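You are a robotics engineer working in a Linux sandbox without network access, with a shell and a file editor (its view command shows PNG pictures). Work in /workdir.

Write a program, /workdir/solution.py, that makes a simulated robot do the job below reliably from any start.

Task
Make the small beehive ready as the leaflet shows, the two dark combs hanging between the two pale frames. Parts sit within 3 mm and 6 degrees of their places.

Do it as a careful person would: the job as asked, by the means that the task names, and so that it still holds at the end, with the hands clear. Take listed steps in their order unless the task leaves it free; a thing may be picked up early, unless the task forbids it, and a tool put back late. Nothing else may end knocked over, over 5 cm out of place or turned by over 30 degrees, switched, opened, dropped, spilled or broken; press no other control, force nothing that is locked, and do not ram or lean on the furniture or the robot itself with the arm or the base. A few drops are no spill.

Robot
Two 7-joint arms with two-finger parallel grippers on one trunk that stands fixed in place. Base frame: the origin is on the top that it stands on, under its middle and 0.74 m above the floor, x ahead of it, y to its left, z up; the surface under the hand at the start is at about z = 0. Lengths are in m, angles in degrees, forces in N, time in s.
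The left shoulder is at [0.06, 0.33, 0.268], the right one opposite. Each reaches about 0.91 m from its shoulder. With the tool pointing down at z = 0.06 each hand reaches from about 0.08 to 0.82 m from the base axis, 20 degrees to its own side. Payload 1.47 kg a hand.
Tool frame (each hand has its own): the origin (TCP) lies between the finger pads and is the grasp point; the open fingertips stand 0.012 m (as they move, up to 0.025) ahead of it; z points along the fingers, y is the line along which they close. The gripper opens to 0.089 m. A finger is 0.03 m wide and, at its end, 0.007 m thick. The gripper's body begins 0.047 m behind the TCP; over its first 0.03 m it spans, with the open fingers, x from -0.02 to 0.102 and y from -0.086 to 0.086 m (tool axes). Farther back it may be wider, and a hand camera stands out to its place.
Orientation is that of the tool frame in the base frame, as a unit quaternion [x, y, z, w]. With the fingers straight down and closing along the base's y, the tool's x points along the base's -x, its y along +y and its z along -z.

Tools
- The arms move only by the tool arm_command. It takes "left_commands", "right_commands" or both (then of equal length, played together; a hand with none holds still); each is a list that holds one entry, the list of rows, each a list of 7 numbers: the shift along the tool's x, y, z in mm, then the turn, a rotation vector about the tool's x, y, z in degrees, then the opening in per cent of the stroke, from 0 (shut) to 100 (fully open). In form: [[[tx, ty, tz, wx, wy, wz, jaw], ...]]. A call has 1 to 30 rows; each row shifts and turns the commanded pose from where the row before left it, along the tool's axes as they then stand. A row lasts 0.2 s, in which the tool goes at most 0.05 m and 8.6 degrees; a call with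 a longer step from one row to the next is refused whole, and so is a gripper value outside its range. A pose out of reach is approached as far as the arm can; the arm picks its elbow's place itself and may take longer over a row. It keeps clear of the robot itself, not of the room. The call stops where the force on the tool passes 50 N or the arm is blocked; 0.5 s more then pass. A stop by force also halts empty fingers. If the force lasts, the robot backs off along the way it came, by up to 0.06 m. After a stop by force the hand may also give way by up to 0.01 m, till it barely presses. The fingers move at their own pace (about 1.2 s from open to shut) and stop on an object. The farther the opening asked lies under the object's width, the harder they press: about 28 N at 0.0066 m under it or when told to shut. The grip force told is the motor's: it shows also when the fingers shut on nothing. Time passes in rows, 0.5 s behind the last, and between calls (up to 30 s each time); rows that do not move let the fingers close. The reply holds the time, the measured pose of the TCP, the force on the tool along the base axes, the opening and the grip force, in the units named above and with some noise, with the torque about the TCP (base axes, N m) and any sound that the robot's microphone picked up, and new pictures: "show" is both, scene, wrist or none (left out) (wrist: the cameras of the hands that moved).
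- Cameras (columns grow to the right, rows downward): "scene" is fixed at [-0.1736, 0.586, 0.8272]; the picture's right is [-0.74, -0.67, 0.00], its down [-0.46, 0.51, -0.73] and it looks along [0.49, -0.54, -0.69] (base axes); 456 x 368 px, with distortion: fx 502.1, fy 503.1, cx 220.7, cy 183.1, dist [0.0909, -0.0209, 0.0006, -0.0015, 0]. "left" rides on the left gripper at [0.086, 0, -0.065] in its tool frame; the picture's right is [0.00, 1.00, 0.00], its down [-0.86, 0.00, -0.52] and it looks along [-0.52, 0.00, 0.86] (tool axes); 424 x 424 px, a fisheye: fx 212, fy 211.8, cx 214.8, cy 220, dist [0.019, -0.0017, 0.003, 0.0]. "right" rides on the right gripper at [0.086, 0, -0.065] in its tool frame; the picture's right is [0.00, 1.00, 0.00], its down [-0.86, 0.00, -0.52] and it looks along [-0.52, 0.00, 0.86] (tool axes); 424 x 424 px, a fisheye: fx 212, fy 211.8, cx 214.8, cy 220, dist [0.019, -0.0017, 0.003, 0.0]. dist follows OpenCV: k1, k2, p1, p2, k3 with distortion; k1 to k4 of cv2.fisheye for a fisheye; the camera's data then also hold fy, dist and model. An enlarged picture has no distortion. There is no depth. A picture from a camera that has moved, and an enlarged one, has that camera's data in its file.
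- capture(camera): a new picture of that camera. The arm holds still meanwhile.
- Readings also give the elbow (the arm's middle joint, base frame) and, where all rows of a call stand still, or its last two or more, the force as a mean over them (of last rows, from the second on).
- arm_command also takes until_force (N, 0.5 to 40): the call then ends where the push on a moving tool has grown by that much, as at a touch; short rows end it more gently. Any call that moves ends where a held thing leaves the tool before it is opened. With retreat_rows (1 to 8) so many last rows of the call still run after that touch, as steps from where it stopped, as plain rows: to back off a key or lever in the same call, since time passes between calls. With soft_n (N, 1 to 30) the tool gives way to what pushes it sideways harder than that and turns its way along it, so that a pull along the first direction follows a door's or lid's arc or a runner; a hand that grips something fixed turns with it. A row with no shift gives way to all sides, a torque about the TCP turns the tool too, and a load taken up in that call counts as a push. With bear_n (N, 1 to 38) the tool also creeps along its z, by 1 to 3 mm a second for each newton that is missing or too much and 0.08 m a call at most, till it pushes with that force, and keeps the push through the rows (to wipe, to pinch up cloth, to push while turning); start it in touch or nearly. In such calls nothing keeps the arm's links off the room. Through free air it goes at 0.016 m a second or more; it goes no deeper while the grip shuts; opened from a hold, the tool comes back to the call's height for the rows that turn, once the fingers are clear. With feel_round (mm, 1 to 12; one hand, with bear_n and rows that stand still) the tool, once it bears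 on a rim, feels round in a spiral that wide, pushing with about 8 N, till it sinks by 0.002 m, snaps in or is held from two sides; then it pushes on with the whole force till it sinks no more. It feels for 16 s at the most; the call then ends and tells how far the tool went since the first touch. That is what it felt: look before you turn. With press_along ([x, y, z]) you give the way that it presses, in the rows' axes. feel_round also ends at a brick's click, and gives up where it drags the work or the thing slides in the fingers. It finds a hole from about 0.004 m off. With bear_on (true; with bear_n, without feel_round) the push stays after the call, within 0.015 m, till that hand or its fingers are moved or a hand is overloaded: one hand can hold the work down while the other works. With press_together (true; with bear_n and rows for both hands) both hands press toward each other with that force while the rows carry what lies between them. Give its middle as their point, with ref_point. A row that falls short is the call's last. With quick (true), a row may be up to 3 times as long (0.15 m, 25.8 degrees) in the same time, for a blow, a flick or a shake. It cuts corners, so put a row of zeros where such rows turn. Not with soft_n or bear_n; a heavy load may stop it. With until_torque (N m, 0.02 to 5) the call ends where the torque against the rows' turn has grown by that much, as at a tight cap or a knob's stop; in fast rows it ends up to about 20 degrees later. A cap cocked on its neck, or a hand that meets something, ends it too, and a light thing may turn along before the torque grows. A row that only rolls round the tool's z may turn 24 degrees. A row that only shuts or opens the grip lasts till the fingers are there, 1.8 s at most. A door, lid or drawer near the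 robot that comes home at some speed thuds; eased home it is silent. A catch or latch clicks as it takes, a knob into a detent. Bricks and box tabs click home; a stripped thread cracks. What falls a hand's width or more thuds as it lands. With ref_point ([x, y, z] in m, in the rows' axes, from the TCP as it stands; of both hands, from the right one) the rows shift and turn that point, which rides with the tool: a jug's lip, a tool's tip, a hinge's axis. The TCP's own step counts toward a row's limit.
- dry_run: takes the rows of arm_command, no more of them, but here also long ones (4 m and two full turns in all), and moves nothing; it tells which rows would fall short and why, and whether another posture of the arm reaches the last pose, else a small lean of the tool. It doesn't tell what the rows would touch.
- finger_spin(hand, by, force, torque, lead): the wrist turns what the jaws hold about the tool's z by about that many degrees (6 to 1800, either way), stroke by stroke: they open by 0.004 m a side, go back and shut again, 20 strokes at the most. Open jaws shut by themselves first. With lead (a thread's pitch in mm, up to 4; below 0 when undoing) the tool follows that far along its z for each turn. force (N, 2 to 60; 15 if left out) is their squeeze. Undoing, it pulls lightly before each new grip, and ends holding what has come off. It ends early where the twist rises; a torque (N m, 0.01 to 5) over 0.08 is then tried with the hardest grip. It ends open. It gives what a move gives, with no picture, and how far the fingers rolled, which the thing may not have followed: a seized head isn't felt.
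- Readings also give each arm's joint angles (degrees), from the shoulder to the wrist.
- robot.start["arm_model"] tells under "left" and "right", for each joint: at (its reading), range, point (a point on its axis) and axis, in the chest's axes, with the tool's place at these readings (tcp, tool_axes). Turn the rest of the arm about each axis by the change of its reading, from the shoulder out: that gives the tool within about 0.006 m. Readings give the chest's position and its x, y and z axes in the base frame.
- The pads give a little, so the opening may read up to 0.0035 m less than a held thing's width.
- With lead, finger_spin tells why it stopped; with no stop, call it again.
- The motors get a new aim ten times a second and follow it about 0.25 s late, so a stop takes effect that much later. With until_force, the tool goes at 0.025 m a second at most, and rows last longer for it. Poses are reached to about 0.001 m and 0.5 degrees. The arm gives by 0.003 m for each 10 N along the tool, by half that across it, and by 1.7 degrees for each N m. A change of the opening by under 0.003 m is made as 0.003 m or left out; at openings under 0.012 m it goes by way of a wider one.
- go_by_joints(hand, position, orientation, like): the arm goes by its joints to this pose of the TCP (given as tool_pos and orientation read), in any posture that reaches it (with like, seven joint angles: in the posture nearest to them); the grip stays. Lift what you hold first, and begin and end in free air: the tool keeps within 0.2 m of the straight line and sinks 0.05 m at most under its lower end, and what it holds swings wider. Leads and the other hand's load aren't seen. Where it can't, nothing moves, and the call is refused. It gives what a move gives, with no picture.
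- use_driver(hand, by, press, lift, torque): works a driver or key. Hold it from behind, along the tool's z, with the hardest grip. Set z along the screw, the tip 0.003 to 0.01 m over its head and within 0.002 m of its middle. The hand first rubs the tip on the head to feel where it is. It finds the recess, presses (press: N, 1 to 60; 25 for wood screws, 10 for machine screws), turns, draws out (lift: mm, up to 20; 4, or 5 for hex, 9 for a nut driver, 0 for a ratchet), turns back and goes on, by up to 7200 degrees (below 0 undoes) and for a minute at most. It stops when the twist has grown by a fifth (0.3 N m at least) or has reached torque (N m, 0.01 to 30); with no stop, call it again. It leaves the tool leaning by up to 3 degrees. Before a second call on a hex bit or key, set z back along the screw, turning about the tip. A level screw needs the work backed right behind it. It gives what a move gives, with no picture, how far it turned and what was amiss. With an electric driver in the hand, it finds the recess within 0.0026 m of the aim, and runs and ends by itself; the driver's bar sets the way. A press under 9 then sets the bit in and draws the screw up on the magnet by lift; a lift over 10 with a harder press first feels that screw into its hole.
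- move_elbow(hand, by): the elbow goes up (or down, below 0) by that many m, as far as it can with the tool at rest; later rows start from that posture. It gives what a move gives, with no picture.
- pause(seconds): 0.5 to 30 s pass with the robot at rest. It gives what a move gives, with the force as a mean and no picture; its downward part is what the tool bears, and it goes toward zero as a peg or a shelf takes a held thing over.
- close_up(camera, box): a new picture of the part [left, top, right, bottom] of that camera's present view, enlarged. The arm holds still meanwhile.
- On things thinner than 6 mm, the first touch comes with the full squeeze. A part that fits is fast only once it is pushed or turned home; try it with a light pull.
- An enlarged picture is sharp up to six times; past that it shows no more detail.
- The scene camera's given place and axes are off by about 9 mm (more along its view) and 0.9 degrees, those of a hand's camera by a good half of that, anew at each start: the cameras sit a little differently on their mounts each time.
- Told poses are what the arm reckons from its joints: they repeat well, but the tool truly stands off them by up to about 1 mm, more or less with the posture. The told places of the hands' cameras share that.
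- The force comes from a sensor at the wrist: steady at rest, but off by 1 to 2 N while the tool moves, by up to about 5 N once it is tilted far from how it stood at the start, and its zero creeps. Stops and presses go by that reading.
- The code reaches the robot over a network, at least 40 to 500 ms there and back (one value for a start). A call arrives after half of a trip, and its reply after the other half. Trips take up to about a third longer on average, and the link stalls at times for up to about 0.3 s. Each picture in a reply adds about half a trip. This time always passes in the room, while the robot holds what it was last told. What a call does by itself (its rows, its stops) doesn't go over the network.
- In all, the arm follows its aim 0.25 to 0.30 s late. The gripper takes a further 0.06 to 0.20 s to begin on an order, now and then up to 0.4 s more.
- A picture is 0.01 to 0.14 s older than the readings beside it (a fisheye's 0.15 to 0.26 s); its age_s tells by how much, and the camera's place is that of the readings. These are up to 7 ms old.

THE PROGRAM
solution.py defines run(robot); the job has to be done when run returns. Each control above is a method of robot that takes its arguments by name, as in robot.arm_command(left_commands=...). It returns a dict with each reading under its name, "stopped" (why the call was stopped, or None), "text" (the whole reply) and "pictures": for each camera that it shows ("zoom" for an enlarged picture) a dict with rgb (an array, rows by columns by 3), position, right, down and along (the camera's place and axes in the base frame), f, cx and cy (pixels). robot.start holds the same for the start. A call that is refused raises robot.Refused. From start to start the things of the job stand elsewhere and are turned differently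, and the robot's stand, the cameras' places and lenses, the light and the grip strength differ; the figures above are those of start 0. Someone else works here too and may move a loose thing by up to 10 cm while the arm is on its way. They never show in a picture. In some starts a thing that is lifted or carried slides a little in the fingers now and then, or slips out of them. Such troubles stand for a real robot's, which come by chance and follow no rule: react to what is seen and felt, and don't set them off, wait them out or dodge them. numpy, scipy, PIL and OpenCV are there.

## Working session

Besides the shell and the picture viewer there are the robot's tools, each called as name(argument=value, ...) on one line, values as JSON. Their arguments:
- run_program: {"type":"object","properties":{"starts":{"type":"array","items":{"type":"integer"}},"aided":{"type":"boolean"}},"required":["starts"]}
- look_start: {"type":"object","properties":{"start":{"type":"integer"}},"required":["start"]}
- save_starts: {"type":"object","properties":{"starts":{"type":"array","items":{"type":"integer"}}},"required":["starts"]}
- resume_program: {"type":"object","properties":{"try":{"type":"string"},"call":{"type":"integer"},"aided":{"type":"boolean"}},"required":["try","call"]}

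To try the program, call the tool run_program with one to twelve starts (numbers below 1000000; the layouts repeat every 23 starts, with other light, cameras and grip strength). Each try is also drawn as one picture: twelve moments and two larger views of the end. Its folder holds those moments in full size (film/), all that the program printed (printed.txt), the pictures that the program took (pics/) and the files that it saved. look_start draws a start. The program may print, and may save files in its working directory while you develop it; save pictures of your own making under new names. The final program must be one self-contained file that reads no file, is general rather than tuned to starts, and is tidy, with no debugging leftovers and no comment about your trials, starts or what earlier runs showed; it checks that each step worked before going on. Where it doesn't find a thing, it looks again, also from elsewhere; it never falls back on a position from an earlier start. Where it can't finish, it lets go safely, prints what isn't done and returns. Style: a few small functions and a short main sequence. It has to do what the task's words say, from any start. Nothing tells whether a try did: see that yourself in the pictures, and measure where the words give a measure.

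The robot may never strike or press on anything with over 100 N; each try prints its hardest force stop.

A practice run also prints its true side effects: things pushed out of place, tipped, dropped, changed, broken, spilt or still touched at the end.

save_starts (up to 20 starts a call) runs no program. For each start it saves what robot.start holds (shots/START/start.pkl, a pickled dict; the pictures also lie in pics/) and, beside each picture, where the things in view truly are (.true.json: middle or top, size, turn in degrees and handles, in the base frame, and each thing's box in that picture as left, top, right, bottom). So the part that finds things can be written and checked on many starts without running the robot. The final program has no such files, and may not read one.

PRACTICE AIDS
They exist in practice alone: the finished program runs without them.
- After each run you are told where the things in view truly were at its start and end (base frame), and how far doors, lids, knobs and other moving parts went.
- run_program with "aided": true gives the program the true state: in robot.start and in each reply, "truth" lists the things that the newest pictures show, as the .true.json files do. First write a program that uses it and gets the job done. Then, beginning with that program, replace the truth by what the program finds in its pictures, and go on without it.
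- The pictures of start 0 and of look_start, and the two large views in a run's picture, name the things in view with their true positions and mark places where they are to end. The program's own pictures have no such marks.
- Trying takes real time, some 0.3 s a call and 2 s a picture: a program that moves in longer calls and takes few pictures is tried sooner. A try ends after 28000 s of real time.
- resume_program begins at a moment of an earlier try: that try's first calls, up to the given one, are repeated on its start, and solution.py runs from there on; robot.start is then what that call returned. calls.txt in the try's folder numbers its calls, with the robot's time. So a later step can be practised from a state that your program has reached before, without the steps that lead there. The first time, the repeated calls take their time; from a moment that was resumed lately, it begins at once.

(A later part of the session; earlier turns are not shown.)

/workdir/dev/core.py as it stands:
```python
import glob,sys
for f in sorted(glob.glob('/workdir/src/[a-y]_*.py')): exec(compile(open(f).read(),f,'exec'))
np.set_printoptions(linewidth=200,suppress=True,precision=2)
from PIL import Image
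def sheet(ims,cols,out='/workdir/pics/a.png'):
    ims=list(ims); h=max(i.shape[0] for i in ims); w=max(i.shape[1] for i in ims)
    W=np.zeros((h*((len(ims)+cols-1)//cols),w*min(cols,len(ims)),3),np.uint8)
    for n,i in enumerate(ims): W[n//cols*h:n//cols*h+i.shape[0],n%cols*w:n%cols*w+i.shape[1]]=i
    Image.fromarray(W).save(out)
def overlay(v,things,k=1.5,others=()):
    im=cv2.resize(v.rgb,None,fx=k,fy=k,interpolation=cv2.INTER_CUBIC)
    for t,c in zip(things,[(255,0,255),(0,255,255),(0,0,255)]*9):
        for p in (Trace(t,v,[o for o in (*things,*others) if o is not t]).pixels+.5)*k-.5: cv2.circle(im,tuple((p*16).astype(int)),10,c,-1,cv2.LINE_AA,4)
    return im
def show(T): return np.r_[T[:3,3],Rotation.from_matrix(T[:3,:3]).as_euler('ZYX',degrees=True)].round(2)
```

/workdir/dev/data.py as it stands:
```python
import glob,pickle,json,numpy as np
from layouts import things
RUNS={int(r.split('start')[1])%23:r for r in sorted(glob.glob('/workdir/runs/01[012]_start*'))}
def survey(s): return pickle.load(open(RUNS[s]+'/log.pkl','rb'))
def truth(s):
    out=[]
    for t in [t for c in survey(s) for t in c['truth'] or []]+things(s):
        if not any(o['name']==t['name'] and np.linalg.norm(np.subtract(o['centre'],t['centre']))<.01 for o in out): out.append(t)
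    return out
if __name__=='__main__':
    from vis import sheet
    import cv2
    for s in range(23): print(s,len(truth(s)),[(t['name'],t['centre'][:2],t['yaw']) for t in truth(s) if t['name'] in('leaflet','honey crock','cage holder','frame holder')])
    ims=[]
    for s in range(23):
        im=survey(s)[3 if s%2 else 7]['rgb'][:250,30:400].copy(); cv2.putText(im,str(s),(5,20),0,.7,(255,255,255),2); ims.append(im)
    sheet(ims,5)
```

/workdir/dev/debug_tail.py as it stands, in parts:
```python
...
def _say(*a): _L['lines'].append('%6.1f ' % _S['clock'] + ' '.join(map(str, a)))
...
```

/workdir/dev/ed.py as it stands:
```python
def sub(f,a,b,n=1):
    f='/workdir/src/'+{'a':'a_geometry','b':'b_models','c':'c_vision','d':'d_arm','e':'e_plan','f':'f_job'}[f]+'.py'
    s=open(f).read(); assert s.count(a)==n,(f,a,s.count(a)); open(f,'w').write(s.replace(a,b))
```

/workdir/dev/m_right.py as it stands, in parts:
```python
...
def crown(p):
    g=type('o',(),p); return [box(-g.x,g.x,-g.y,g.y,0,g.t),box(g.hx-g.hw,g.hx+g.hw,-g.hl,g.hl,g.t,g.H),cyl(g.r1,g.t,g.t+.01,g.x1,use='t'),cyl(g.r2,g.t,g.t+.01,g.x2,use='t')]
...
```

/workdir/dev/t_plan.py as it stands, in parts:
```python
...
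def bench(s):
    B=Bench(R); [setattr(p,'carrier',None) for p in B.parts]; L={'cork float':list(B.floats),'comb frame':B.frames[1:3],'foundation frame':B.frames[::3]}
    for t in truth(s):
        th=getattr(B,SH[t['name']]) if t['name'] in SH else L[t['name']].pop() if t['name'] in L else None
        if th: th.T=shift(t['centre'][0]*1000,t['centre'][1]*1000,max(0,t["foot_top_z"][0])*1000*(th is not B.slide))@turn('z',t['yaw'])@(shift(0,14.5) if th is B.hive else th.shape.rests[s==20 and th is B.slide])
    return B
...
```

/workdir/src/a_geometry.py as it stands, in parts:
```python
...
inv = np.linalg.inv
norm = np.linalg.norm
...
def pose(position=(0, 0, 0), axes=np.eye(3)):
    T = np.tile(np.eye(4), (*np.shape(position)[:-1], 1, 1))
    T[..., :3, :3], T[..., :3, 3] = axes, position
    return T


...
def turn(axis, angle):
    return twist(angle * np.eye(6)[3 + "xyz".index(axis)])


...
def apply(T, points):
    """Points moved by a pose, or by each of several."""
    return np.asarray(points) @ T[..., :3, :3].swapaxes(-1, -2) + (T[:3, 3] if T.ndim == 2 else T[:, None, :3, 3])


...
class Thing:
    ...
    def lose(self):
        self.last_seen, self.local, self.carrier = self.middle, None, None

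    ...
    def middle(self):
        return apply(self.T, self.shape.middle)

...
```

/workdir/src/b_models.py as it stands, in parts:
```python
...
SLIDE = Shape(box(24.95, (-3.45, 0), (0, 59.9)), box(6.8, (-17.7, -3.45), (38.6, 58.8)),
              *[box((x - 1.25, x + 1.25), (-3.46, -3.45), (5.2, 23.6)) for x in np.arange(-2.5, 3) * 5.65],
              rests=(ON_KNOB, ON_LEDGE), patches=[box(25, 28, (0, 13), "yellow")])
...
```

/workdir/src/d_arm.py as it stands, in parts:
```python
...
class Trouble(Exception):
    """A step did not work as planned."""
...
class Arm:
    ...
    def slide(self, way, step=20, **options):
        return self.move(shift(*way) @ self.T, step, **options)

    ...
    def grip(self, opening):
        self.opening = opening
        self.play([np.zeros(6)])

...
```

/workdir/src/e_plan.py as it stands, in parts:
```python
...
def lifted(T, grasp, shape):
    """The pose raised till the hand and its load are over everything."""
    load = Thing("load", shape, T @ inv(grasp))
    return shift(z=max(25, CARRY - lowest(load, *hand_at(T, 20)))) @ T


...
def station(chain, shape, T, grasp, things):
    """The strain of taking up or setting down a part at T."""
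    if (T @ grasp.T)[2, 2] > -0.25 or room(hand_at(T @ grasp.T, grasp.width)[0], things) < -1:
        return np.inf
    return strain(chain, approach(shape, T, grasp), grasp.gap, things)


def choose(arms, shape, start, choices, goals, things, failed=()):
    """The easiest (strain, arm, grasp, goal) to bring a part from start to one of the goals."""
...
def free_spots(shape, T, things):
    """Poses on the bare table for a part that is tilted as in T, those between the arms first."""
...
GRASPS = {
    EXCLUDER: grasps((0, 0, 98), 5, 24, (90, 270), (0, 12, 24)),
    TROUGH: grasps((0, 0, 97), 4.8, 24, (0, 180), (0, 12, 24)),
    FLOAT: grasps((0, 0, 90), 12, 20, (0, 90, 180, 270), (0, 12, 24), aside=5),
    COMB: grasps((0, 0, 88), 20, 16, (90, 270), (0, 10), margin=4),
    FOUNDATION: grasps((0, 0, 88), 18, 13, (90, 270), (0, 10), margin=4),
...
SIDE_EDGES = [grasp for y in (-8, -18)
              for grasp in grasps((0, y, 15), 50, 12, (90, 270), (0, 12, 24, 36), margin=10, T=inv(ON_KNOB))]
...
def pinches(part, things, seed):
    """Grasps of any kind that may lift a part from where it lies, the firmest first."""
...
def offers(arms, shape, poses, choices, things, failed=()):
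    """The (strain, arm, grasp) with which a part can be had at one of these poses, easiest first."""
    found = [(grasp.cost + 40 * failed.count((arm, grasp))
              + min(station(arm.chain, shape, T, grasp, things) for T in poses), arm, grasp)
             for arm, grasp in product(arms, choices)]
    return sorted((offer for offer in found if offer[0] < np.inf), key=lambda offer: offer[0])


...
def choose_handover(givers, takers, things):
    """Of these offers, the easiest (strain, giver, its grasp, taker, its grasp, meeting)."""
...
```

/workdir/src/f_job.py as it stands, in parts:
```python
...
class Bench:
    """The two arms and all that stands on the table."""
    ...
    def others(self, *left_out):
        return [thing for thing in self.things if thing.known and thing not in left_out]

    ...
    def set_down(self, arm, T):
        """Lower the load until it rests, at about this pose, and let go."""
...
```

```bash
cd /workdir/dev; cat > /tmp/e.py <<'E'
from ed import sub
sub('f','''        y, z = arm.T[:3, 1], (0, 0, 1)
        axes = pose(apply(arm.T, (0, 0, 15)), Rotation.from_matrix(np.c_[np.cross(y, z), y, z]).as_matrix())
''','''        y = arm.T[:3, 1]
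        x = np.cross(y, (0, 0, 1)) / norm(y[:2])
        axes = pose(apply(arm.T, (0, 0, 15)), np.c_[x, y, np.cross(x, y)])
''')
E
./py /tmp/e.py; cat > /tmp/a.py <<'E'
from t_plan import *
ev={20:('lose',8),21:('flat',8),22:('lose',0),0:('flat',8),1:('drop',0),2:('lose',5),3:('drop',8),4:('lose',11),5:('drop',1),6:('drop',0),14:None,17:None}
tab=[(bench(s).hive.T[:2,3].round().tolist()+bench(s).crown.T[:2,3].round().tolist(),e) for s,e in ev.items()]
open('/workdir/dev/drop4_tail.py','w').write('''
ATTEMPTS = 4
_TAB = %r
'''%tab+r'''
_lift = Bench.lift
def _due(kind, part, b):
    if _S.get('ev') and _S['ev'][0] == kind and part is b.parts[_S['ev'][1]]: _S['ev'] = None; return True
def _lift2(self, arm):
    part, rng = arm.load, _S['rng']
    if not _due('drop', part, self): return _lift(self, arm)
    height = (lifted(arm.T, inv(part.local), part.shape) - arm.T)[2, 3]
    if rng.random() < 0.5:
        arm.slide((0, 0, 24), 4); arm.slide((0, 0, rng.uniform(0.4, 1) * height - 24), 12); way = np.array([0, 0, 12.])
    else:
        _lift(self, arm); way = (self.hive.middle - part.middle) * (1, 1, 0)
        arm.slide(way * rng.uniform(0, 0.5), 30); way = way / norm(way) * 25
    _say('DROP', part.name, part.middle.round(), way.round())
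    arm.load = None; arm.opening = min(89, arm.grasp.width + 12)
    arm.slide(way * 3, norm(way) + 1); arm.grip(0); arm.load = part
    raise Trouble('dropped on purpose')
Bench.lift = _lift2
_put = Bench.put
def _put2(self, arm):
    part = arm.load
    if not _due('flat', part, self): return _put(self, arm)
    things = self.others(part)
    T = next(T for T in free_spots(SLIDE, turn('x', -25), things) if station(arm.chain, SLIDE, T, arm.grasp, things) < 60)
    self.set_down(arm, T); raise Trouble('laid flat on purpose')
Bench.put = _put2
_check = Bench.check
def _check2(self, arm, part):
    if not _due('lose', part, self): return _check(self, arm, part)
    part.lose(); raise Trouble('lost on purpose')
Bench.check = _check2
_run0 = _run
def _run(robot):
    _S['rng'] = np.random.default_rng(int(sum(robot.start['left_joint angles']) * 10) % 99991); _run0(robot)
_find_all = Bench.find_all
def _find_all2(b):
    _find_all(b); key = np.r_[b.hive.T[:2, 3], b.crown.T[:2, 3] if b.crown.known else (0, 0)]
    _S['ev'] = min(_TAB, key=lambda t: norm(key - t[0]))[1]; _say('DROP plan', _S['ev'])
Bench.find_all = _find_all2
_survey = Bench.survey
def _survey2(b):
    if _S['clock'] > 1650: raise RuntimeError('time cap')
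    return _survey(b)
Bench.survey = _survey2
_fip = Bench.found_in_place
def _fip2(b, *a):
    r = _fip(b, *a); _say('hunt in place', bool(r)); return r
Bench.found_in_place = _fip2
''')
print(tab)
# every part can still be planned in every layout
for s in range(int(sys.argv[1]),23,2):
    B=bench(s); cs=[]
    for p in B.parts:
        things=B.others(p)
        c,arm,g,_=choose(B.arms,p.shape,p.T,GRASPS[p.shape],p.goals,things)
        if p is B.slide and not arm:
            c=choose_handover(offers(B.arms,SLIDE,[p.T],SIDE_EDGES+pinches(p,things,0),things),offers(B.arms,SLIDE,p.goals,GRASPS[SLIDE],things),things)[0]
        cs.append('%.0f'%c); p.T=p.base.T@p.places[0]
    print('%2d'%s,*cs,flush=True)
E
time ./two /tmp/a.py | cut -c1-250
```

```text
    from t_plan import *
    from t_plan import *
  File "/tmp/a.py", line 1, in <module>
  File "/tmp/a.py", line 1, in <module>
ModuleNotFoundError: No module named 't_plan'
ModuleNotFoundError: No module named 't_plan'
Traceback (most recent call last):
Traceback (most recent call last):
real	0m0.052s
user	0m0.054s
sys	0m0.039s
```

```bash
cd /workdir/dev; cat /tmp/a.py; cat two; ls
```

```text
from t_plan import *
ev={20:('lose',8),21:('flat',8),22:('lose',0),0:('flat',8),1:('drop',0),2:('lose',5),3:('drop',8),4:('lose',11),5:('drop',1),6:('drop',0),14:None,17:None}
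tab=[(bench(s).hive.T[:2,3].round().tolist()+bench(s).crown.T[:2,3].round().tolist(),e) for s,e in ev.items()]
open('/workdir/dev/drop4_tail.py','w').write('''
ATTEMPTS = 4
_TAB = %r
'''%tab+r'''
_lift = Bench.lift
def _due(kind, part, b):
    if _S.get('ev') and _S['ev'][0] == kind and part is b.parts[_S['ev'][1]]: _S['ev'] = None; return True
def _lift2(self, arm):
    part, rng = arm.load, _S['rng']
    if not _due('drop', part, self): return _lift(self, arm)
    height = (lifted(arm.T, inv(part.local), part.shape) - arm.T)[2, 3]
    if rng.random() < 0.5:
        arm.slide((0, 0, 24), 4); arm.slide((0, 0, rng.uniform(0.4, 1) * height - 24), 12); way = np.array([0, 0, 12.])
    else:
        _lift(self, arm); way = (self.hive.middle - part.middle) * (1, 1, 0)
        arm.slide(way * rng.uniform(0, 0.5), 30); way = way / norm(way) * 25
    _say('DROP', part.name, part.middle.round(), way.round())
    arm.load = None; arm.opening = min(89, arm.grasp.width + 12)
    arm.slide(way * 3, norm(way) + 1); arm.grip(0); arm.load = part
    raise Trouble('dropped on purpose')
Bench.lift = _lift2
_put = Bench.put
def _put2(self, arm):
    part = arm.load
    if not _due('flat', part, self): return _put(self, arm)
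    things = self.others(part)
    T = next(T for T in free_spots(SLIDE, turn('x', -25), things) if station(arm.chain, SLIDE, T, arm.grasp, things) < 60)
    self.set_down(arm, T); raise Trouble('laid flat on purpose')
Bench.put = _put2
_check = Bench.check
def _check2(self, arm, part):
    if not _due('lose', part, self): return _check(self, arm, part)
    part.lose(); raise Trouble('lost on purpose')
Bench.check = _check2
_run0 = _run
def _run(robot):
    _S['rng'] = np.random.default_rng(int(sum(robot.start['left_joint angles']) * 10) % 99991); _run0(robot)
_find_all = Bench.find_all
def _find_all2(b):
    _find_all(b); key = np.r_[b.hive.T[:2, 3], b.crown.T[:2, 3] if b.crown.known else (0, 0)]
    _S['ev'] = min(_TAB, key=lambda t: norm(key - t[0]))[1]; _say('DROP plan', _S['ev'])
Bench.find_all = _find_all2
_survey = Bench.survey
def _survey2(b):
    if _S['clock'] > 1650: raise RuntimeError('time cap')
    return _survey(b)
Bench.survey = _survey2
_fip = Bench.found_in_place
def _fip2(b, *a):
    r = _fip(b, *a); _say('hunt in place', bool(r)); return r
Bench.found_in_place = _fip2
''')
print(tab)
# every part can still be planned in every layout
for s in range(int(sys.argv[1]),23,2):
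    B=bench(s); cs=[]
    for p in B.parts:
        things=B.others(p)
        c,arm,g,_=choose(B.arms,p.shape,p.T,GRASPS[p.shape],p.goals,things)
        if p is B.slide and not arm:
            c=choose_handover(offers(B.arms,SLIDE,[p.T],SIDE_EDGES+pinches(p,things,0),things),offers(B.arms,SLIDE,p.goals,GRASPS[SLIDE],things),things)[0]
        cs.append('%.0f'%c); p.T=p.base.T@p.places[0]
    print('%2d'%s,*cs,flush=True)
#!/bin/bash
export OMP_NUM_THREADS=1
s=$1; shift
python3 $s 0 "$@" > /tmp/h0.txt 2>&1 &
python3 $s 1 "$@" > /tmp/h1.txt 2>&1; wait; cat /tmp/h0.txt /tmp/h1.txt | sort
acc.py
att.py
ba.py
bench.py
build.py
calib0.py
calib1.py
calib2.py
calib3.py
cmp.py
col.py
core.py
data.py
debug_tail.py
dims.py
drop2_tail.py
drop3_tail.py
drop_tail.py
drops.py
dump.py
ed.py
ev.py
false.pkl
layouts.py
lg
lib0.py
lib1.py
logs.py
m_grip.py
m_hive.py
m_left.py
m_right.py
mont.py
p1.py
py
rep.py
sl.py
summ.py
sv.py
t1.py
t2.py
t_all.py
t_cal.py
t_cal2.py
t_col.py
t_crown.py
t_det.py
t_dr.py
t_f63.py
t_false.py
t_flat.py
t_fr.py
t_h2.py
t_held.py
t_hunt.py
t_ik.py
t_ik2.py
t_ik3.py
t_l20.py
t_off.py
t_pl2.py
t_pl3.py
t_plan.py
t_rel.py
t_seat.py
t_sl2.py
t_sl3.py
t_sl4.py
t_sl5.py
t_slide.py
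t_slip.py
t_top.py
t_v.py
t_v2.py
tune.py
tune2.py
two
vis.py
```

```bash
cd /workdir/dev; cp /tmp/a.py t_all2.py; time ./two t_all2.py | cut -c1-250
```

```text
 0 14 19 19 19 39 29 36 34 40 24 15 49 0
 1 25 13 28 44 40 46 43 33 52 6 21 89 0
 2 9 16 44 21 23 31 21 19 28 27 27 22 0
 3 0 23 19 19 23 30 21 21 118 41 15 28 0
 4 7 0 19 19 42 57 38 44 165 0 25 22 0
 5 0 0 19 31 23 32 22 21 28 9 58 22 0
 6 8 1 19 19 35 41 36 34 inf 0 15 45 0
 7 7 10 25 32 33 42 25 30 inf 0 18 54 0
 8 8 15 19 19 23 30 29 19 40 24 83 72 0
 9 8 0 31 20 25 35 36 36 34 44 16 38 6
10 8 0 103 19 23 28 21 19 28 8 47 33 0
11 15 0 19 19 40 43 42 39 35 0 20 23 0
12 0 0 19 59 27 35 31 36 37 0 39 72 0
13 14 0 22 19 39 48 39 37 28 8 51 26 0
14 3 0 19 19 36 52 30 35 43 28 15 22 0
15 0 0 19 19 23 32 27 24 159 31 44 25 0
16 30 2 21 19 31 28 44 19 40 18 59 38 0
17 27 47 43 51 43 45 21 19 383 56 31 36 10
18 0 0 73 57 23 29 21 23 65 44 15 79 0
19 0 0 29 29 23 29 21 19 33 44 18 22 0
20 26 29 99 48 38 28 21 19 79 25 54 28 6
21 7 13 47 48 25 29 21 19 inf 0 65 22 0
22 0 0 19 19 33 60 27 39 inf 0 15 22 0
[([222.0, -175.0, 286.0, -408.0], ('lose', 8)), ([338.0, 199.0, 208.0, -71.0], ('flat', 8)), ([325.0, 200.0, 192.0, -53.0], ('lose', 0)), ([344.0, 10.0, 269.0, -279.0], ('flat', 8)), ([224.0, 118.0, 219.0, -115.0], ('drop', 0)), ([318.0, -245.0, 120.
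[([222.0, -175.0, 286.0, -408.0], ('lose', 8)), ([338.0, 199.0, 208.0, -71.0], ('flat', 8)), ([325.0, 200.0, 192.0, -53.0], ('lose', 0)), ([344.0, 10.0, 269.0, -279.0], ('flat', 8)), ([224.0, 118.0, 219.0, -115.0], ('drop', 0)), ([318.0, -245.0, 120.
real	5m23.570s
user	10m18.071s
sys	0m0.376s
```

```bash
cd /workdir/src; cat f_job*
```

```text
# ---------------------------------------------------------------- the job

REST = 150, 800
LOOKOUTS = np.array([(150, 620), (330, 580), (380, 320), (400, 50), (160, 80)])
NUDGES = sorted([(0, 0, -0.5), (0, 0, 0.5), (0, -3.5, 0), (0, 3.5, 0),
                 *[(x, y, 0) for x, y in product(range(-2, 3), repeat=2) if x * x + y * y < 5]],
                key=lambda nudge: norm(np.multiply(nudge, (1, 1, 2.2))))
ATTEMPTS = 8
SEEN = 0.4      # a thing is there if this share of its edges is met
LIKELY, PLACED, SURE = 3.1, 3.6, 3.8    # scores of a hunt


class Part(Thing):
    """A thing with its place on a base. From the height entry down to it the way is narrow,
    and within slack of it nothing else can hold the part up."""

    def __init__(self, name, shape, base, place, entry, slack):
        super().__init__(name, shape)
        self.base, self.entry, self.slack, self.tried, self.origin = base, entry, slack, [], None
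        self.askew = shape is SLIDE
        self.fall = 7 * (shape in (COMB, FOUNDATION))     # fingers on a frame may have no room lower down
        self.places = [shift(*place) @ turn("z", yaw) for yaw in range(0, 360, max(30, shape.period))]

    @property
    def goals(self):
        return [shift(z=self.fall) @ self.base.T @ place for place in self.places]

    def seated(self, tolerance):
        return self.known and self.base.known and any(
            self.shape.distance(apply(inv(self.base.T @ place), self.points)).max() < tolerance
            for place in self.places)


class Bench:
    """The two arms and all that stands on the table."""

    def __init__(self, robot):
        self.arms = Arm(robot, "left", 1), Arm(robot, "right", -1)
        self.detours = cycle([(0, 0), (40, 50), (20, -50)])
        self.hive = hive = Thing("hive", HIVE)
        self.holder, self.leaflet = Thing("frame holder", HOLDER), Thing("leaflet", LEAFLET)
        self.cage_stand = Thing("cage stand", CAGE_STAND)
        self.excluder = Part("queen excluder", EXCLUDER, hive, (48, 0, 12.5), 89, 10)
        self.trough = Part("feeder trough", TROUGH, hive, (81.5, 0, 12.5), 98, 10)
        self.floats = [Part("float", FLOAT, self.trough, (0, 25 * s, 3), 68, 10) for s in SIDES]
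        self.frames = [Part("comb" if shape is COMB else "pale frame", shape, hive, (x, 0, 22.5), 12, 3.2)
                       for shape, x in zip((FOUNDATION, COMB, COMB, FOUNDATION), FRAME_PLACES)]
        self.slide = Part("entrance slide", SLIDE, hive, (-40, -68.6, 11.5), 38, 10)
        self.crown = Part("crown board", CROWN, hive, (0, 0, 112.3), 8, 2.2)
        self.bung = Part("feed bung", BUNG, self.crown, (81.6, 0, 0.3), 6.5, 2.8)
        self.cage = Part("queen cage", CAGE, self.crown, (-31.2, 0, -33), 40, 10)
        self.roof = Part("roof", ROOF, hive, (0, 0, 106), 15, 4.5)
        self.parts = [self.excluder, self.trough, *self.floats, *self.frames, self.slide,
                      self.crown, self.bung, self.cage, self.roof]
        self.things = [Thing("stand", STAND, np.eye(4)), hive, self.holder, self.leaflet, self.cage_stand, *self.parts]
        self.excluder.local, self.excluder.carrier = shift(-67.5, 0, 12), self.holder
        for frame, x in zip(self.frames, HOLDER_PLACES):
            frame.local, frame.carrier = shift(x, 0, 18), self.holder

    def others(self, *left_out):
        return [thing for thing in self.things if thing.known and thing not in left_out]

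    def partner(self, arm):
        return self.arms[arm is self.arms[0]]

    def travel(self, arm, *poses):
        for angles in route(arm, poses, [*self.others(arm.load), *self.partner(arm).hand]):
            arm.jump(angles)

    def look_out(self, arm, x, y):
        goal = shift(x, y * arm.side, 400) @ down(180)
        if norm(between(arm.T, goal)) > 5:
            self.travel(arm, goal)

    def park(self, arm):
        self.look_out(arm, *REST)

    def survey(self):
        """Views of the whole table, from other places than the time before."""
        views, detour = [], next(self.detours)
        for arm in self.arms:
            self.park(self.partner(arm))
            for place in LOOKOUTS + detour:
                self.look_out(arm, *place)
                views.append(arm.look())
            arm.camera.table = table_colour(views[-len(LOOKOUTS):])
            self.park(arm)
        return views

    def circle(self, arm, points):
        """Close views of these points from three sides, from as near as the arm can come."""
        self.park(self.partner(arm))
        middle, views = points.mean(0)[:2], []
        bearing = np.degrees(np.arctan2(*(middle - arm.chain.shoulder[:2])[::-1]))
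        for yaw, height in ((80, 280), (180, 240), (280, 280)):
            for place in np.linspace(middle, (380, 250 * arm.side), 6)[:4]:
                goal = shift(*place, height) @ down(bearing + yaw) @ shift(x=15)
                if strain(arm.chain, [goal], arm.gap, self.others()) < np.inf:
                    with suppress(Trouble):
                        self.travel(arm, goal)
                        views.append(arm.look(points))
                        break
        return views

    def by_distance(self, place):
        return sorted(self.arms, key=lambda arm: norm(place - arm.chain.shoulder))

    def find_all(self):
        for arm in self.arms:
            arm.move(shift(z=max(0, 400 - arm.T[2, 3])) @ arm.T, 40)
        for _ in range(3):
            views = self.survey()
            if find(self.hive, views, self.others(self.hive)) > SEEN - 0.1:
                break
        else:
            raise Trouble("the hive is not to be seen")
        find(self.leaflet, views, self.others(), range(-116, -63, 4))
        for arm in self.by_distance(self.hive.middle)[::-1]:
            close, wide = self.circle(arm, self.hive.points), [view for view in views if view.camera is arm.camera]
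            for passes in range(1, 5):
                if calibrate(arm.camera, self.hive, close, wide) > SEEN + 0.2 and passes > 1:
                    break
        self.locate(views)
        if not all(part.known for part in self.parts):
            self.locate(self.survey())

    def confirm(self, thing, views):
        """Forget the place of a thing that is not there any more."""
        if thing.known and not self.follow(thing, nearest(views, thing.middle), (4, 4, 1, 0, 0, 4))[0] > SEEN:
            thing.lose()

    def seek(self, thing, views):
        if not thing.known and not find(thing, views, self.others()) > SEEN:
            if thing.known and thing.last_seen is None:     # a poor match is still a place to look at
                thing.lose()
            thing.local = None

    def seek_frames(self, views):
        """Find the holder by the frames that it still has, and tell the combs by their colour."""
        frames = [frame for frame in self.frames if frame.carrier is self.holder]
        if not frames:
            return
        places = [frame.local[0, 3] for frame in frames]
        stocked = Thing("stocked holder", stocked_holder(places, self.excluder.carrier is self.holder), self.holder.T)
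        self.holder.T = None
        self.confirm(stocked, views)
        self.seek(stocked, views)
        if not stocked.known:
            return
        self.holder.T = shift(z=-stocked.T[2, 3]) @ stocked.T

        def darkness(x):
            bar = apply(stocked.T, [[(x, y, 106) for y in range(-40, 41, 10)]])
            return sum((sample(view.likeness("comb") - view.likeness("pale"), at) * view.inside(at)).sum()
                       for view in views for at in [view.project(bar)])

        for frame, x in zip(sorted(frames, key=lambda frame: frame.shape is COMB), sorted(places, key=darkness)):
            frame.local = shift(x, 0, 18)

    def locate(self, views):
        """Make sure of each loose thing, and search for those that are not where they were."""
        loose = [thing for thing in (self.roof, self.crown, self.trough, self.slide, self.cage, *self.floats,
                                     self.bung, self.cage_stand) if thing.carrier is None]
        before = self.hive.T
        for thing in (self.hive, *loose):
            self.confirm(thing, views)
        self.seek(self.hive, views)
        if not self.hive.known:     # a part may cover it
            self.hive.T = before
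        self.seek_frames(views)
        for thing in loose:
            self.seek(thing, views)

    def whereabouts(self, part, views):
        """The places where a part may be, those near to where it was last seen first."""
        places, last = [part.middle] if part.known else [], part.last_seen
        if last is None:
            return places
        _, T = hunt(part.shape, nearest(views, last, 5), self.others(part), last * (1, 1, 0.3), 230)
        places += [apply(T, part.shape.middle), np.minimum(last, (np.inf, np.inf, 90))]
        return sorted(places, key=lambda place: norm((place - last)[:2]) > 200)

    def found_in_place(self, part, centre, views):
        """A find, if the part has dropped into its place near this centre, where little of it shows."""
        ghost = Thing(part.name, part.shape, part.base.T @ part.places[0])
        near = norm((ghost.middle - centre)[:2]) < 40
        return [(PLACED, ghost.T)] if near and self.follow(ghost, views, (1, 1, 1, 0.3, 0.3, 1))[0] > 0.58 else []

    def track_down(self, part, places):
        """Look closely at these places, till a part is found lying there in any way."""
        part.local, part.carrier, part.askew, best = None, None, True, LIKELY
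        for place in places:
            corners, views = place + (part.shape.radius + 20) * np.array(list(product(SIDES, repeat=3))), []
            for arm in self.by_distance(place):
                if len(views) < 2:
                    views += self.circle(arm, corners)
            if not views:
                continue
            finds = []
            if part.base.known:
                self.watch_base(part, views)
                finds = self.found_in_place(part, place, views)
            finds.append(hunt(part.shape, views, self.others(part), place, part.shape.radius + 40))
            for score, T in finds:
                if score > best:
                    best, part.T = score, T
            if best > SURE:
                break

    def measure(self, thing, views, spread, axes=None, effort=100):
        hands = [part for arm in self.arms if arm.camera is not views[-1].camera for part in arm.hand]
        return fit(thing, views, spread, [*self.others(), *hands], axes, effort)

    def follow(self, thing, views, spread, axes=None, margin=0.06, sags=(0,)):
        """Correct a known pose. A far one, sought round the pose lowered by each of sags, counts only
        if it fits better by the margin. Gives the share of edges met, and how far the thing has moved."""
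        start, points, shares = thing.T, thing.points, []
        best = SEEN - 0.1, SEEN - 0.1, start
        tries = (0, np.minimum(spread, 0.6), 25, 0), *[(sag, spread, 100, margin) for sag in sags]
        for sag, width, effort, handicap in tries:
            thing.T = shift(z=-sag) @ start
            self.measure(thing, views, width, axes, effort)
            shares.append(self.measure(thing, views, spread, axes, 0))
            if shares[-1] - handicap > best[0]:
                best = shares[-1] - handicap, shares[-1], thing.T
        _, share, thing.T = best
        return np.nan if np.isnan(shares[1]) else share, norm(thing.points - points, axis=1).max()

    def take(self, arm, part, grasp):
        """Come over the part, look twice on the way to it, and grip it."""
        height, tilt = (3, 3) if part.askew else (0.5, 0.3) if part.carrier is self.holder else (2, 0.3)
        spread = 4, 4, height, tilt, tilt, 4
        part.tried.append((arm, grasp))
        arm.grip(grasp.gap)
        if part.carrier in self.arms:
            self.travel(arm, part.T @ grasp.T, part.T @ grasp.T @ shift(z=-80))
        else:
            self.travel(arm, *approach(part.shape, part.T, grasp))
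        if part is self.excluder:
            arm.move(arm.T @ shift(y=60))     # edge-on it shows too little
        views = [arm.look(part.points)]
        if self.measure(part, views, spread) < SEEN:
            raise Trouble("it is not where it was")
        arm.move(part.T @ grasp.T @ shift(z=-40))
        views.append(arm.look(part.points))
        share, moved = self.follow(part, views[1:], spread)
        if share < SEEN:
            raise Trouble("it is not where it was")
        if moved < 3:
            self.follow(part, views, spread)
        goal = part.T @ grasp.T
        arm.align(goal @ shift(z=-24))
        if not arm.slide((goal - arm.T)[:3, 3].round(), 3, until_force=4) and between(arm.T, goal)[2] > 2.5:
            raise Trouble("the fingers met something")
        arm.grip(0)
        if not grasp.width - 4.5 < arm.gap < grasp.gap - 2.5:
            raise Trouble("the grip missed")
        if part.carrier in (None, self.holder):
            part.origin = part.T
        part.rest_on(arm)
        arm.load, arm.grasp = part, grasp
        part.local = twist(between(np.eye(4), part.local @ grasp.T) * (1, 0, 1, 0, 1, 0)) @ inv(grasp.T)

    def pick(self, arm, part, grasp):
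        self.park(self.partner(arm))
        self.take(arm, part, grasp)
        self.lift(arm)

    def lift(self, arm):
        height = (lifted(arm.T, inv(arm.load.local), arm.load.shape) - arm.T)[2, 3]
        if not (arm.slide((0, 0, 24), 4) and arm.slide((0, 0, height - 24), 12)):
            raise Trouble("it did not come up")

    def let_go(self, arm):
        arm.load = None
        arm.grip(arm.grasp.gap)
        arm.move(arm.T @ shift(z=-24), 6)
        arm.move(backed(arm.T, arm.gap))

    def set_down(self, arm, T):
        """Lower the load until it rests, at about this pose, and let go."""
        part = arm.load
        tool = T @ inv(part.local)
        self.travel(arm, tool, backed(tool, arm.grasp.gap), lifted(tool, inv(part.local), part.shape))
        if arm.slide((0, 0, (tool - arm.T)[2, 3] + 20), 5, until_force=4):
            arm.slide((0, 0, -28), 1, until_force=2.5)
        part.rest_on(None)
        self.let_go(arm)

    def slippage(self, arm, views, margin):
        """Measure the load in the fingers. Gives how far it has moved there."""
        part = arm.load
        y = arm.T[:3, 1]
        x = np.cross(y, (0, 0, 1)) / norm(y[:2])
        axes = pose(apply(arm.T, (0, 0, 15)), np.c_[x, y, np.cross(x, y)])
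        spread = 1.6, 0.6, 4.5, 0.4, 4, 5 if part.shape is FLOAT else 0.4
        return self.follow(part, views, spread, axes, margin, sags=(0, 14))[1]

    def watch_hive(self, view):
        if self.follow(self.hive, [view], (4, 4, 0.5, 0, 0, 2))[0] < SEEN - 0.05:
            raise Trouble("the hive is not where it was")

    def watch_base(self, part, views):
        self.follow(part.base, views, (2, 2, 0.5, 0, 0, 0.7), margin=0.1)

    def sight(self, arm, place):
        """Look at the load and at its place, and correct the base's pose."""
        part = arm.load
        view = arm.look(np.r_[part.points, apply(part.base.T @ place, part.shape.points)])
        self.watch_base(part, [view])
        return view

    def put(self, arm):
        """Bring the load over its place, see how it sits in the fingers, and ease it home."""
        part = arm.load
        place = min(part.places, key=lambda place: station(
            arm.chain, part.shape, shift(z=part.fall) @ part.base.T @ place, arm.grasp, self.others(part)))
        lead = 0, 0, 78 * (part in self.frames)
        off_wall, lean = (-7, 4) if part is self.slide else (0, 0)

        def above(z, x=0, y=0, yaw=0, tilt=0):
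            return part.base.T @ shift(x, y, z) @ place @ turn("z", yaw) @ turn("x", tilt) @ inv(part.local)

        def height():
            return (apply(part.T, lead) - apply(part.base.T @ place, lead))[2]

        def lower(z, step, force):
            return height() < z + 0.5 or arm.slide((0, 0, z - height()), step, until_force=force)

        def straighten():
            return not lean or arm.move(part.T @ turn("x", 1 - lean) @ inv(part.local))

        self.travel(arm, above(part.fall), backed(above(part.fall), arm.grasp.gap),
                    shift(10, 10, 12) @ lifted(above(0, y=off_wall), inv(part.local), part.shape))
        wide = arm.look(np.r_[part.points, self.hive.points])
        self.watch_hive(wide)
        arm.slide((-10, -10, -12))
        self.slippage(arm, [wide.carried(arm.hand[0]), self.sight(arm, place)], 0.04)
        arm.align(above(height(), y=off_wall), apply(part.local, lead))
        if not lower(part.entry + 8, 5, 5):
            raise Slid("it met something")
        stop = next((z for z in range(part.fall, 0, -1)
                     if room(hand_at(above(z - 1), arm.grasp.gap)[0], self.others(part)) < 0.5), -10)
        for x, y, yaw in NUDGES:
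            if self.slippage(arm, [self.sight(arm, place)], 0.13) > 4:
                raise Slid("it slid in the fingers")
            arm.align(above(part.entry + 4, x, y, yaw, lean), apply(part.local, lead))
            if (lower(max(4, stop, part.entry - 14), 1.5, 3) and straighten()
                    and lower(max(4, stop), 5, 5) and lower(stop, 1, 3)):
                break
            if part.shape.period == ROUND and height() > part.slack:
                arm.feel()
            if height() < part.slack:
                break
            arm.slide((0, 0, max(2, part.entry + 4 - height())), 5)
        else:
            raise Trouble("it would not go in")
        part.carrier, part.local = part.base, place
        self.let_go(arm)

    def check(self, arm, part):
        """See that a part sits in its place."""
        if part is not self.roof:
            self.watch_hive(arm.look(self.hive.points))
        middle, points = part.middle, part.points
        share, _ = self.follow(part, [arm.look(points)], (3, 3, 3, 2, 2, 2), margin=0.25)
        if share < SEEN - 0.05 or norm(part.middle - middle) > 3.5 or (part.points - points)[:, 2].max() > 5:
            raise Trouble("it does not sit right")

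    def hand_over(self, part, giver, held, taker, grasp, T):
        """Take a part as it lies, and pass it to the other hand at T."""
        if giver.load is None:
            self.pick(giver, part, held)
        self.slippage(giver, [giver.look(part.points)], 0.13)
        self.travel(giver, T @ inv(part.local) @ shift(z=-80), T @ inv(part.local))
        part.askew = True
        self.take(taker, part, grasp)
        self.let_go(giver)
        self.park(giver)

    def relay(self, part, holds):
        """Lay a part where either hand can take it. Tells whether there is a way to."""
        shape, things = part.shape, self.others(part)
        spots = (T for T in free_spots(shape, part.T, things) if all(
            any(station(arm.chain, shape, T, hold, things) < np.inf for hold in holds) for arm in self.arms))
        _, arm, hold, spot = choose(self.arms, shape, part.T, holds, list(islice(spots, 8)), things, part.tried)
        if arm:
            self.pick(arm, part, hold)
            self.set_down(arm, spot)
        return bool(arm)

    def push(self, part):
        """Push a part out of a tight spot with the shut fingers."""
        _, arm, T, way = choose_push(self.arms, part, self.others(part))
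        if arm is None:
            raise Trouble("no arm can reach it")
        self.park(self.partner(arm))
        arm.grip(0)
        self.travel(arm, pose(way) @ T, T, backed(T, 0))
        arm.align(T @ shift(z=-24))
        arm.move(shift(z=-6) @ T, 2, until_force=3)
        arm.slide((0, 0, 1))
        start = arm.T
        arm.slide(way, 5, until_force=9)
        part.T = pose((arm.T - start)[:3, 3] * 0.9) @ part.T
        arm.slide(way * -0.06 + (0, 0, 3))
        arm.move(backed(arm.T, 0), 10)
        arm.grip(89)

    def fetch(self, part):
        """Get the part into a hand that can put it in its place."""
        for _ in range(4):
            if not (part.known and part.base.known):
                raise Trouble("it is not to be seen")
            shape, things = part.shape, self.others(part)
            _, arm, grasp, _ = choose(self.arms, shape, part.T, GRASPS[shape], part.goals, things, part.tried)
            if arm:
                return self.pick(arm, part, grasp)
            edges = SIDE_EDGES * (shape is SLIDE)
            holds = edges + pinches(part, things, len(part.tried))
            givers = offers(self.arms, shape, [part.T], holds, things, part.tried)
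            takers = offers(self.arms, shape, part.goals, GRASPS[shape], things, part.tried)
            helpers = [(grasp.cost, arm, grasp) for grasp, arm in product(edges, self.arms)]
            plans = handovers(givers, sorted(helpers, key=lambda offer: offer[0]), takers, things)
            for plan in plans:
                self.hand_over(part, *plan)
            if plans:
                return
            if not (givers and self.relay(part, holds)):
                self.push(part)
            self.track_down(part, [part.middle])
        raise Trouble("no arm can take it")

    def draw_back(self):
        """Raise the hands over everything, each with its load if it still has one."""
        for arm in sorted(self.arms, key=lambda arm: arm.load is not None):
            part, arm.load = arm.load, None
            if part and arm.gap > max(2, arm.grasp.width - 4.5):
                arm.load = part
                self.lift(arm)
            elif part or arm.T[2, 3] < 350:
                if part and part.carrier is arm:
                    part.lose()
                arm.grip(max(arm.opening, arm.gap + 6))
                arm.move(backed(arm.T, arm.gap), 10)

    def put_aside(self, arm):
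        """Set the load down where it came from, or else on the bare table."""
        shape, origin, things = arm.load.shape, arm.load.origin, self.others(arm.load)
        self.park(self.partner(arm))
        for T in (origin, *free_spots(shape, origin, things), *free_spots(shape, arm.load.T, things)):
            if station(arm.chain, shape, T, arm.grasp, things) < np.inf:
                return self.set_down(arm, T)
        raise Trouble("there is no room to set it down")

    def recover(self, part, trouble, attempt):
        """Get ready for a new attempt."""
        self.draw_back()
        for arm in self.arms:
            if arm.load and (isinstance(trouble, Refusal) or arm.grasp not in GRASPS[arm.load.shape]):
                self.put_aside(arm)
        if isinstance(trouble, Refusal) and part.known:
            return
        if part.carrier not in self.arms:
            if part.known:
                part.last_seen = part.middle
            views = self.survey()
            self.locate(views)
            self.track_down(part, self.whereabouts(part, views))
        elif attempt % 2 == 0 or not isinstance(trouble, Slid):
            self.locate(self.survey())

    def install(self, part):
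        last = None
        for attempt in range(ATTEMPTS):
            try:
                if last:
                    self.recover(part, last, attempt)
                if part.carrier is None and part.seated(2 + 0.3 * attempt):
                    return part.rest_on(part.base)
                if part.carrier not in self.arms:
                    self.fetch(part)
                arm = part.carrier
                self.put(arm)
                return self.check(arm, part)
            except Trouble as trouble:
                print(f"{part.name}: {trouble}")
                last = trouble
        raise last

    def finish(self):
        """Let go of everything and take the hands away."""
        with suppress(Trouble):
            self.draw_back()
        for arm in sorted(self.arms, key=lambda arm: arm.load is None):
            with suppress(Trouble):
                if arm.load:
                    self.put_aside(arm)
                self.park(arm)


def run(robot):
    bench = Bench(robot)
    waiting = list(bench.parts)
    try:
        bench.find_all()
        while waiting:
            bench.install(waiting[0])
            waiting.pop(0)
    except Trouble as trouble:
        print(f"Stopped: {trouble}. Not done:", ", ".join(part.name for part in waiting))
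    bench.finish()
```

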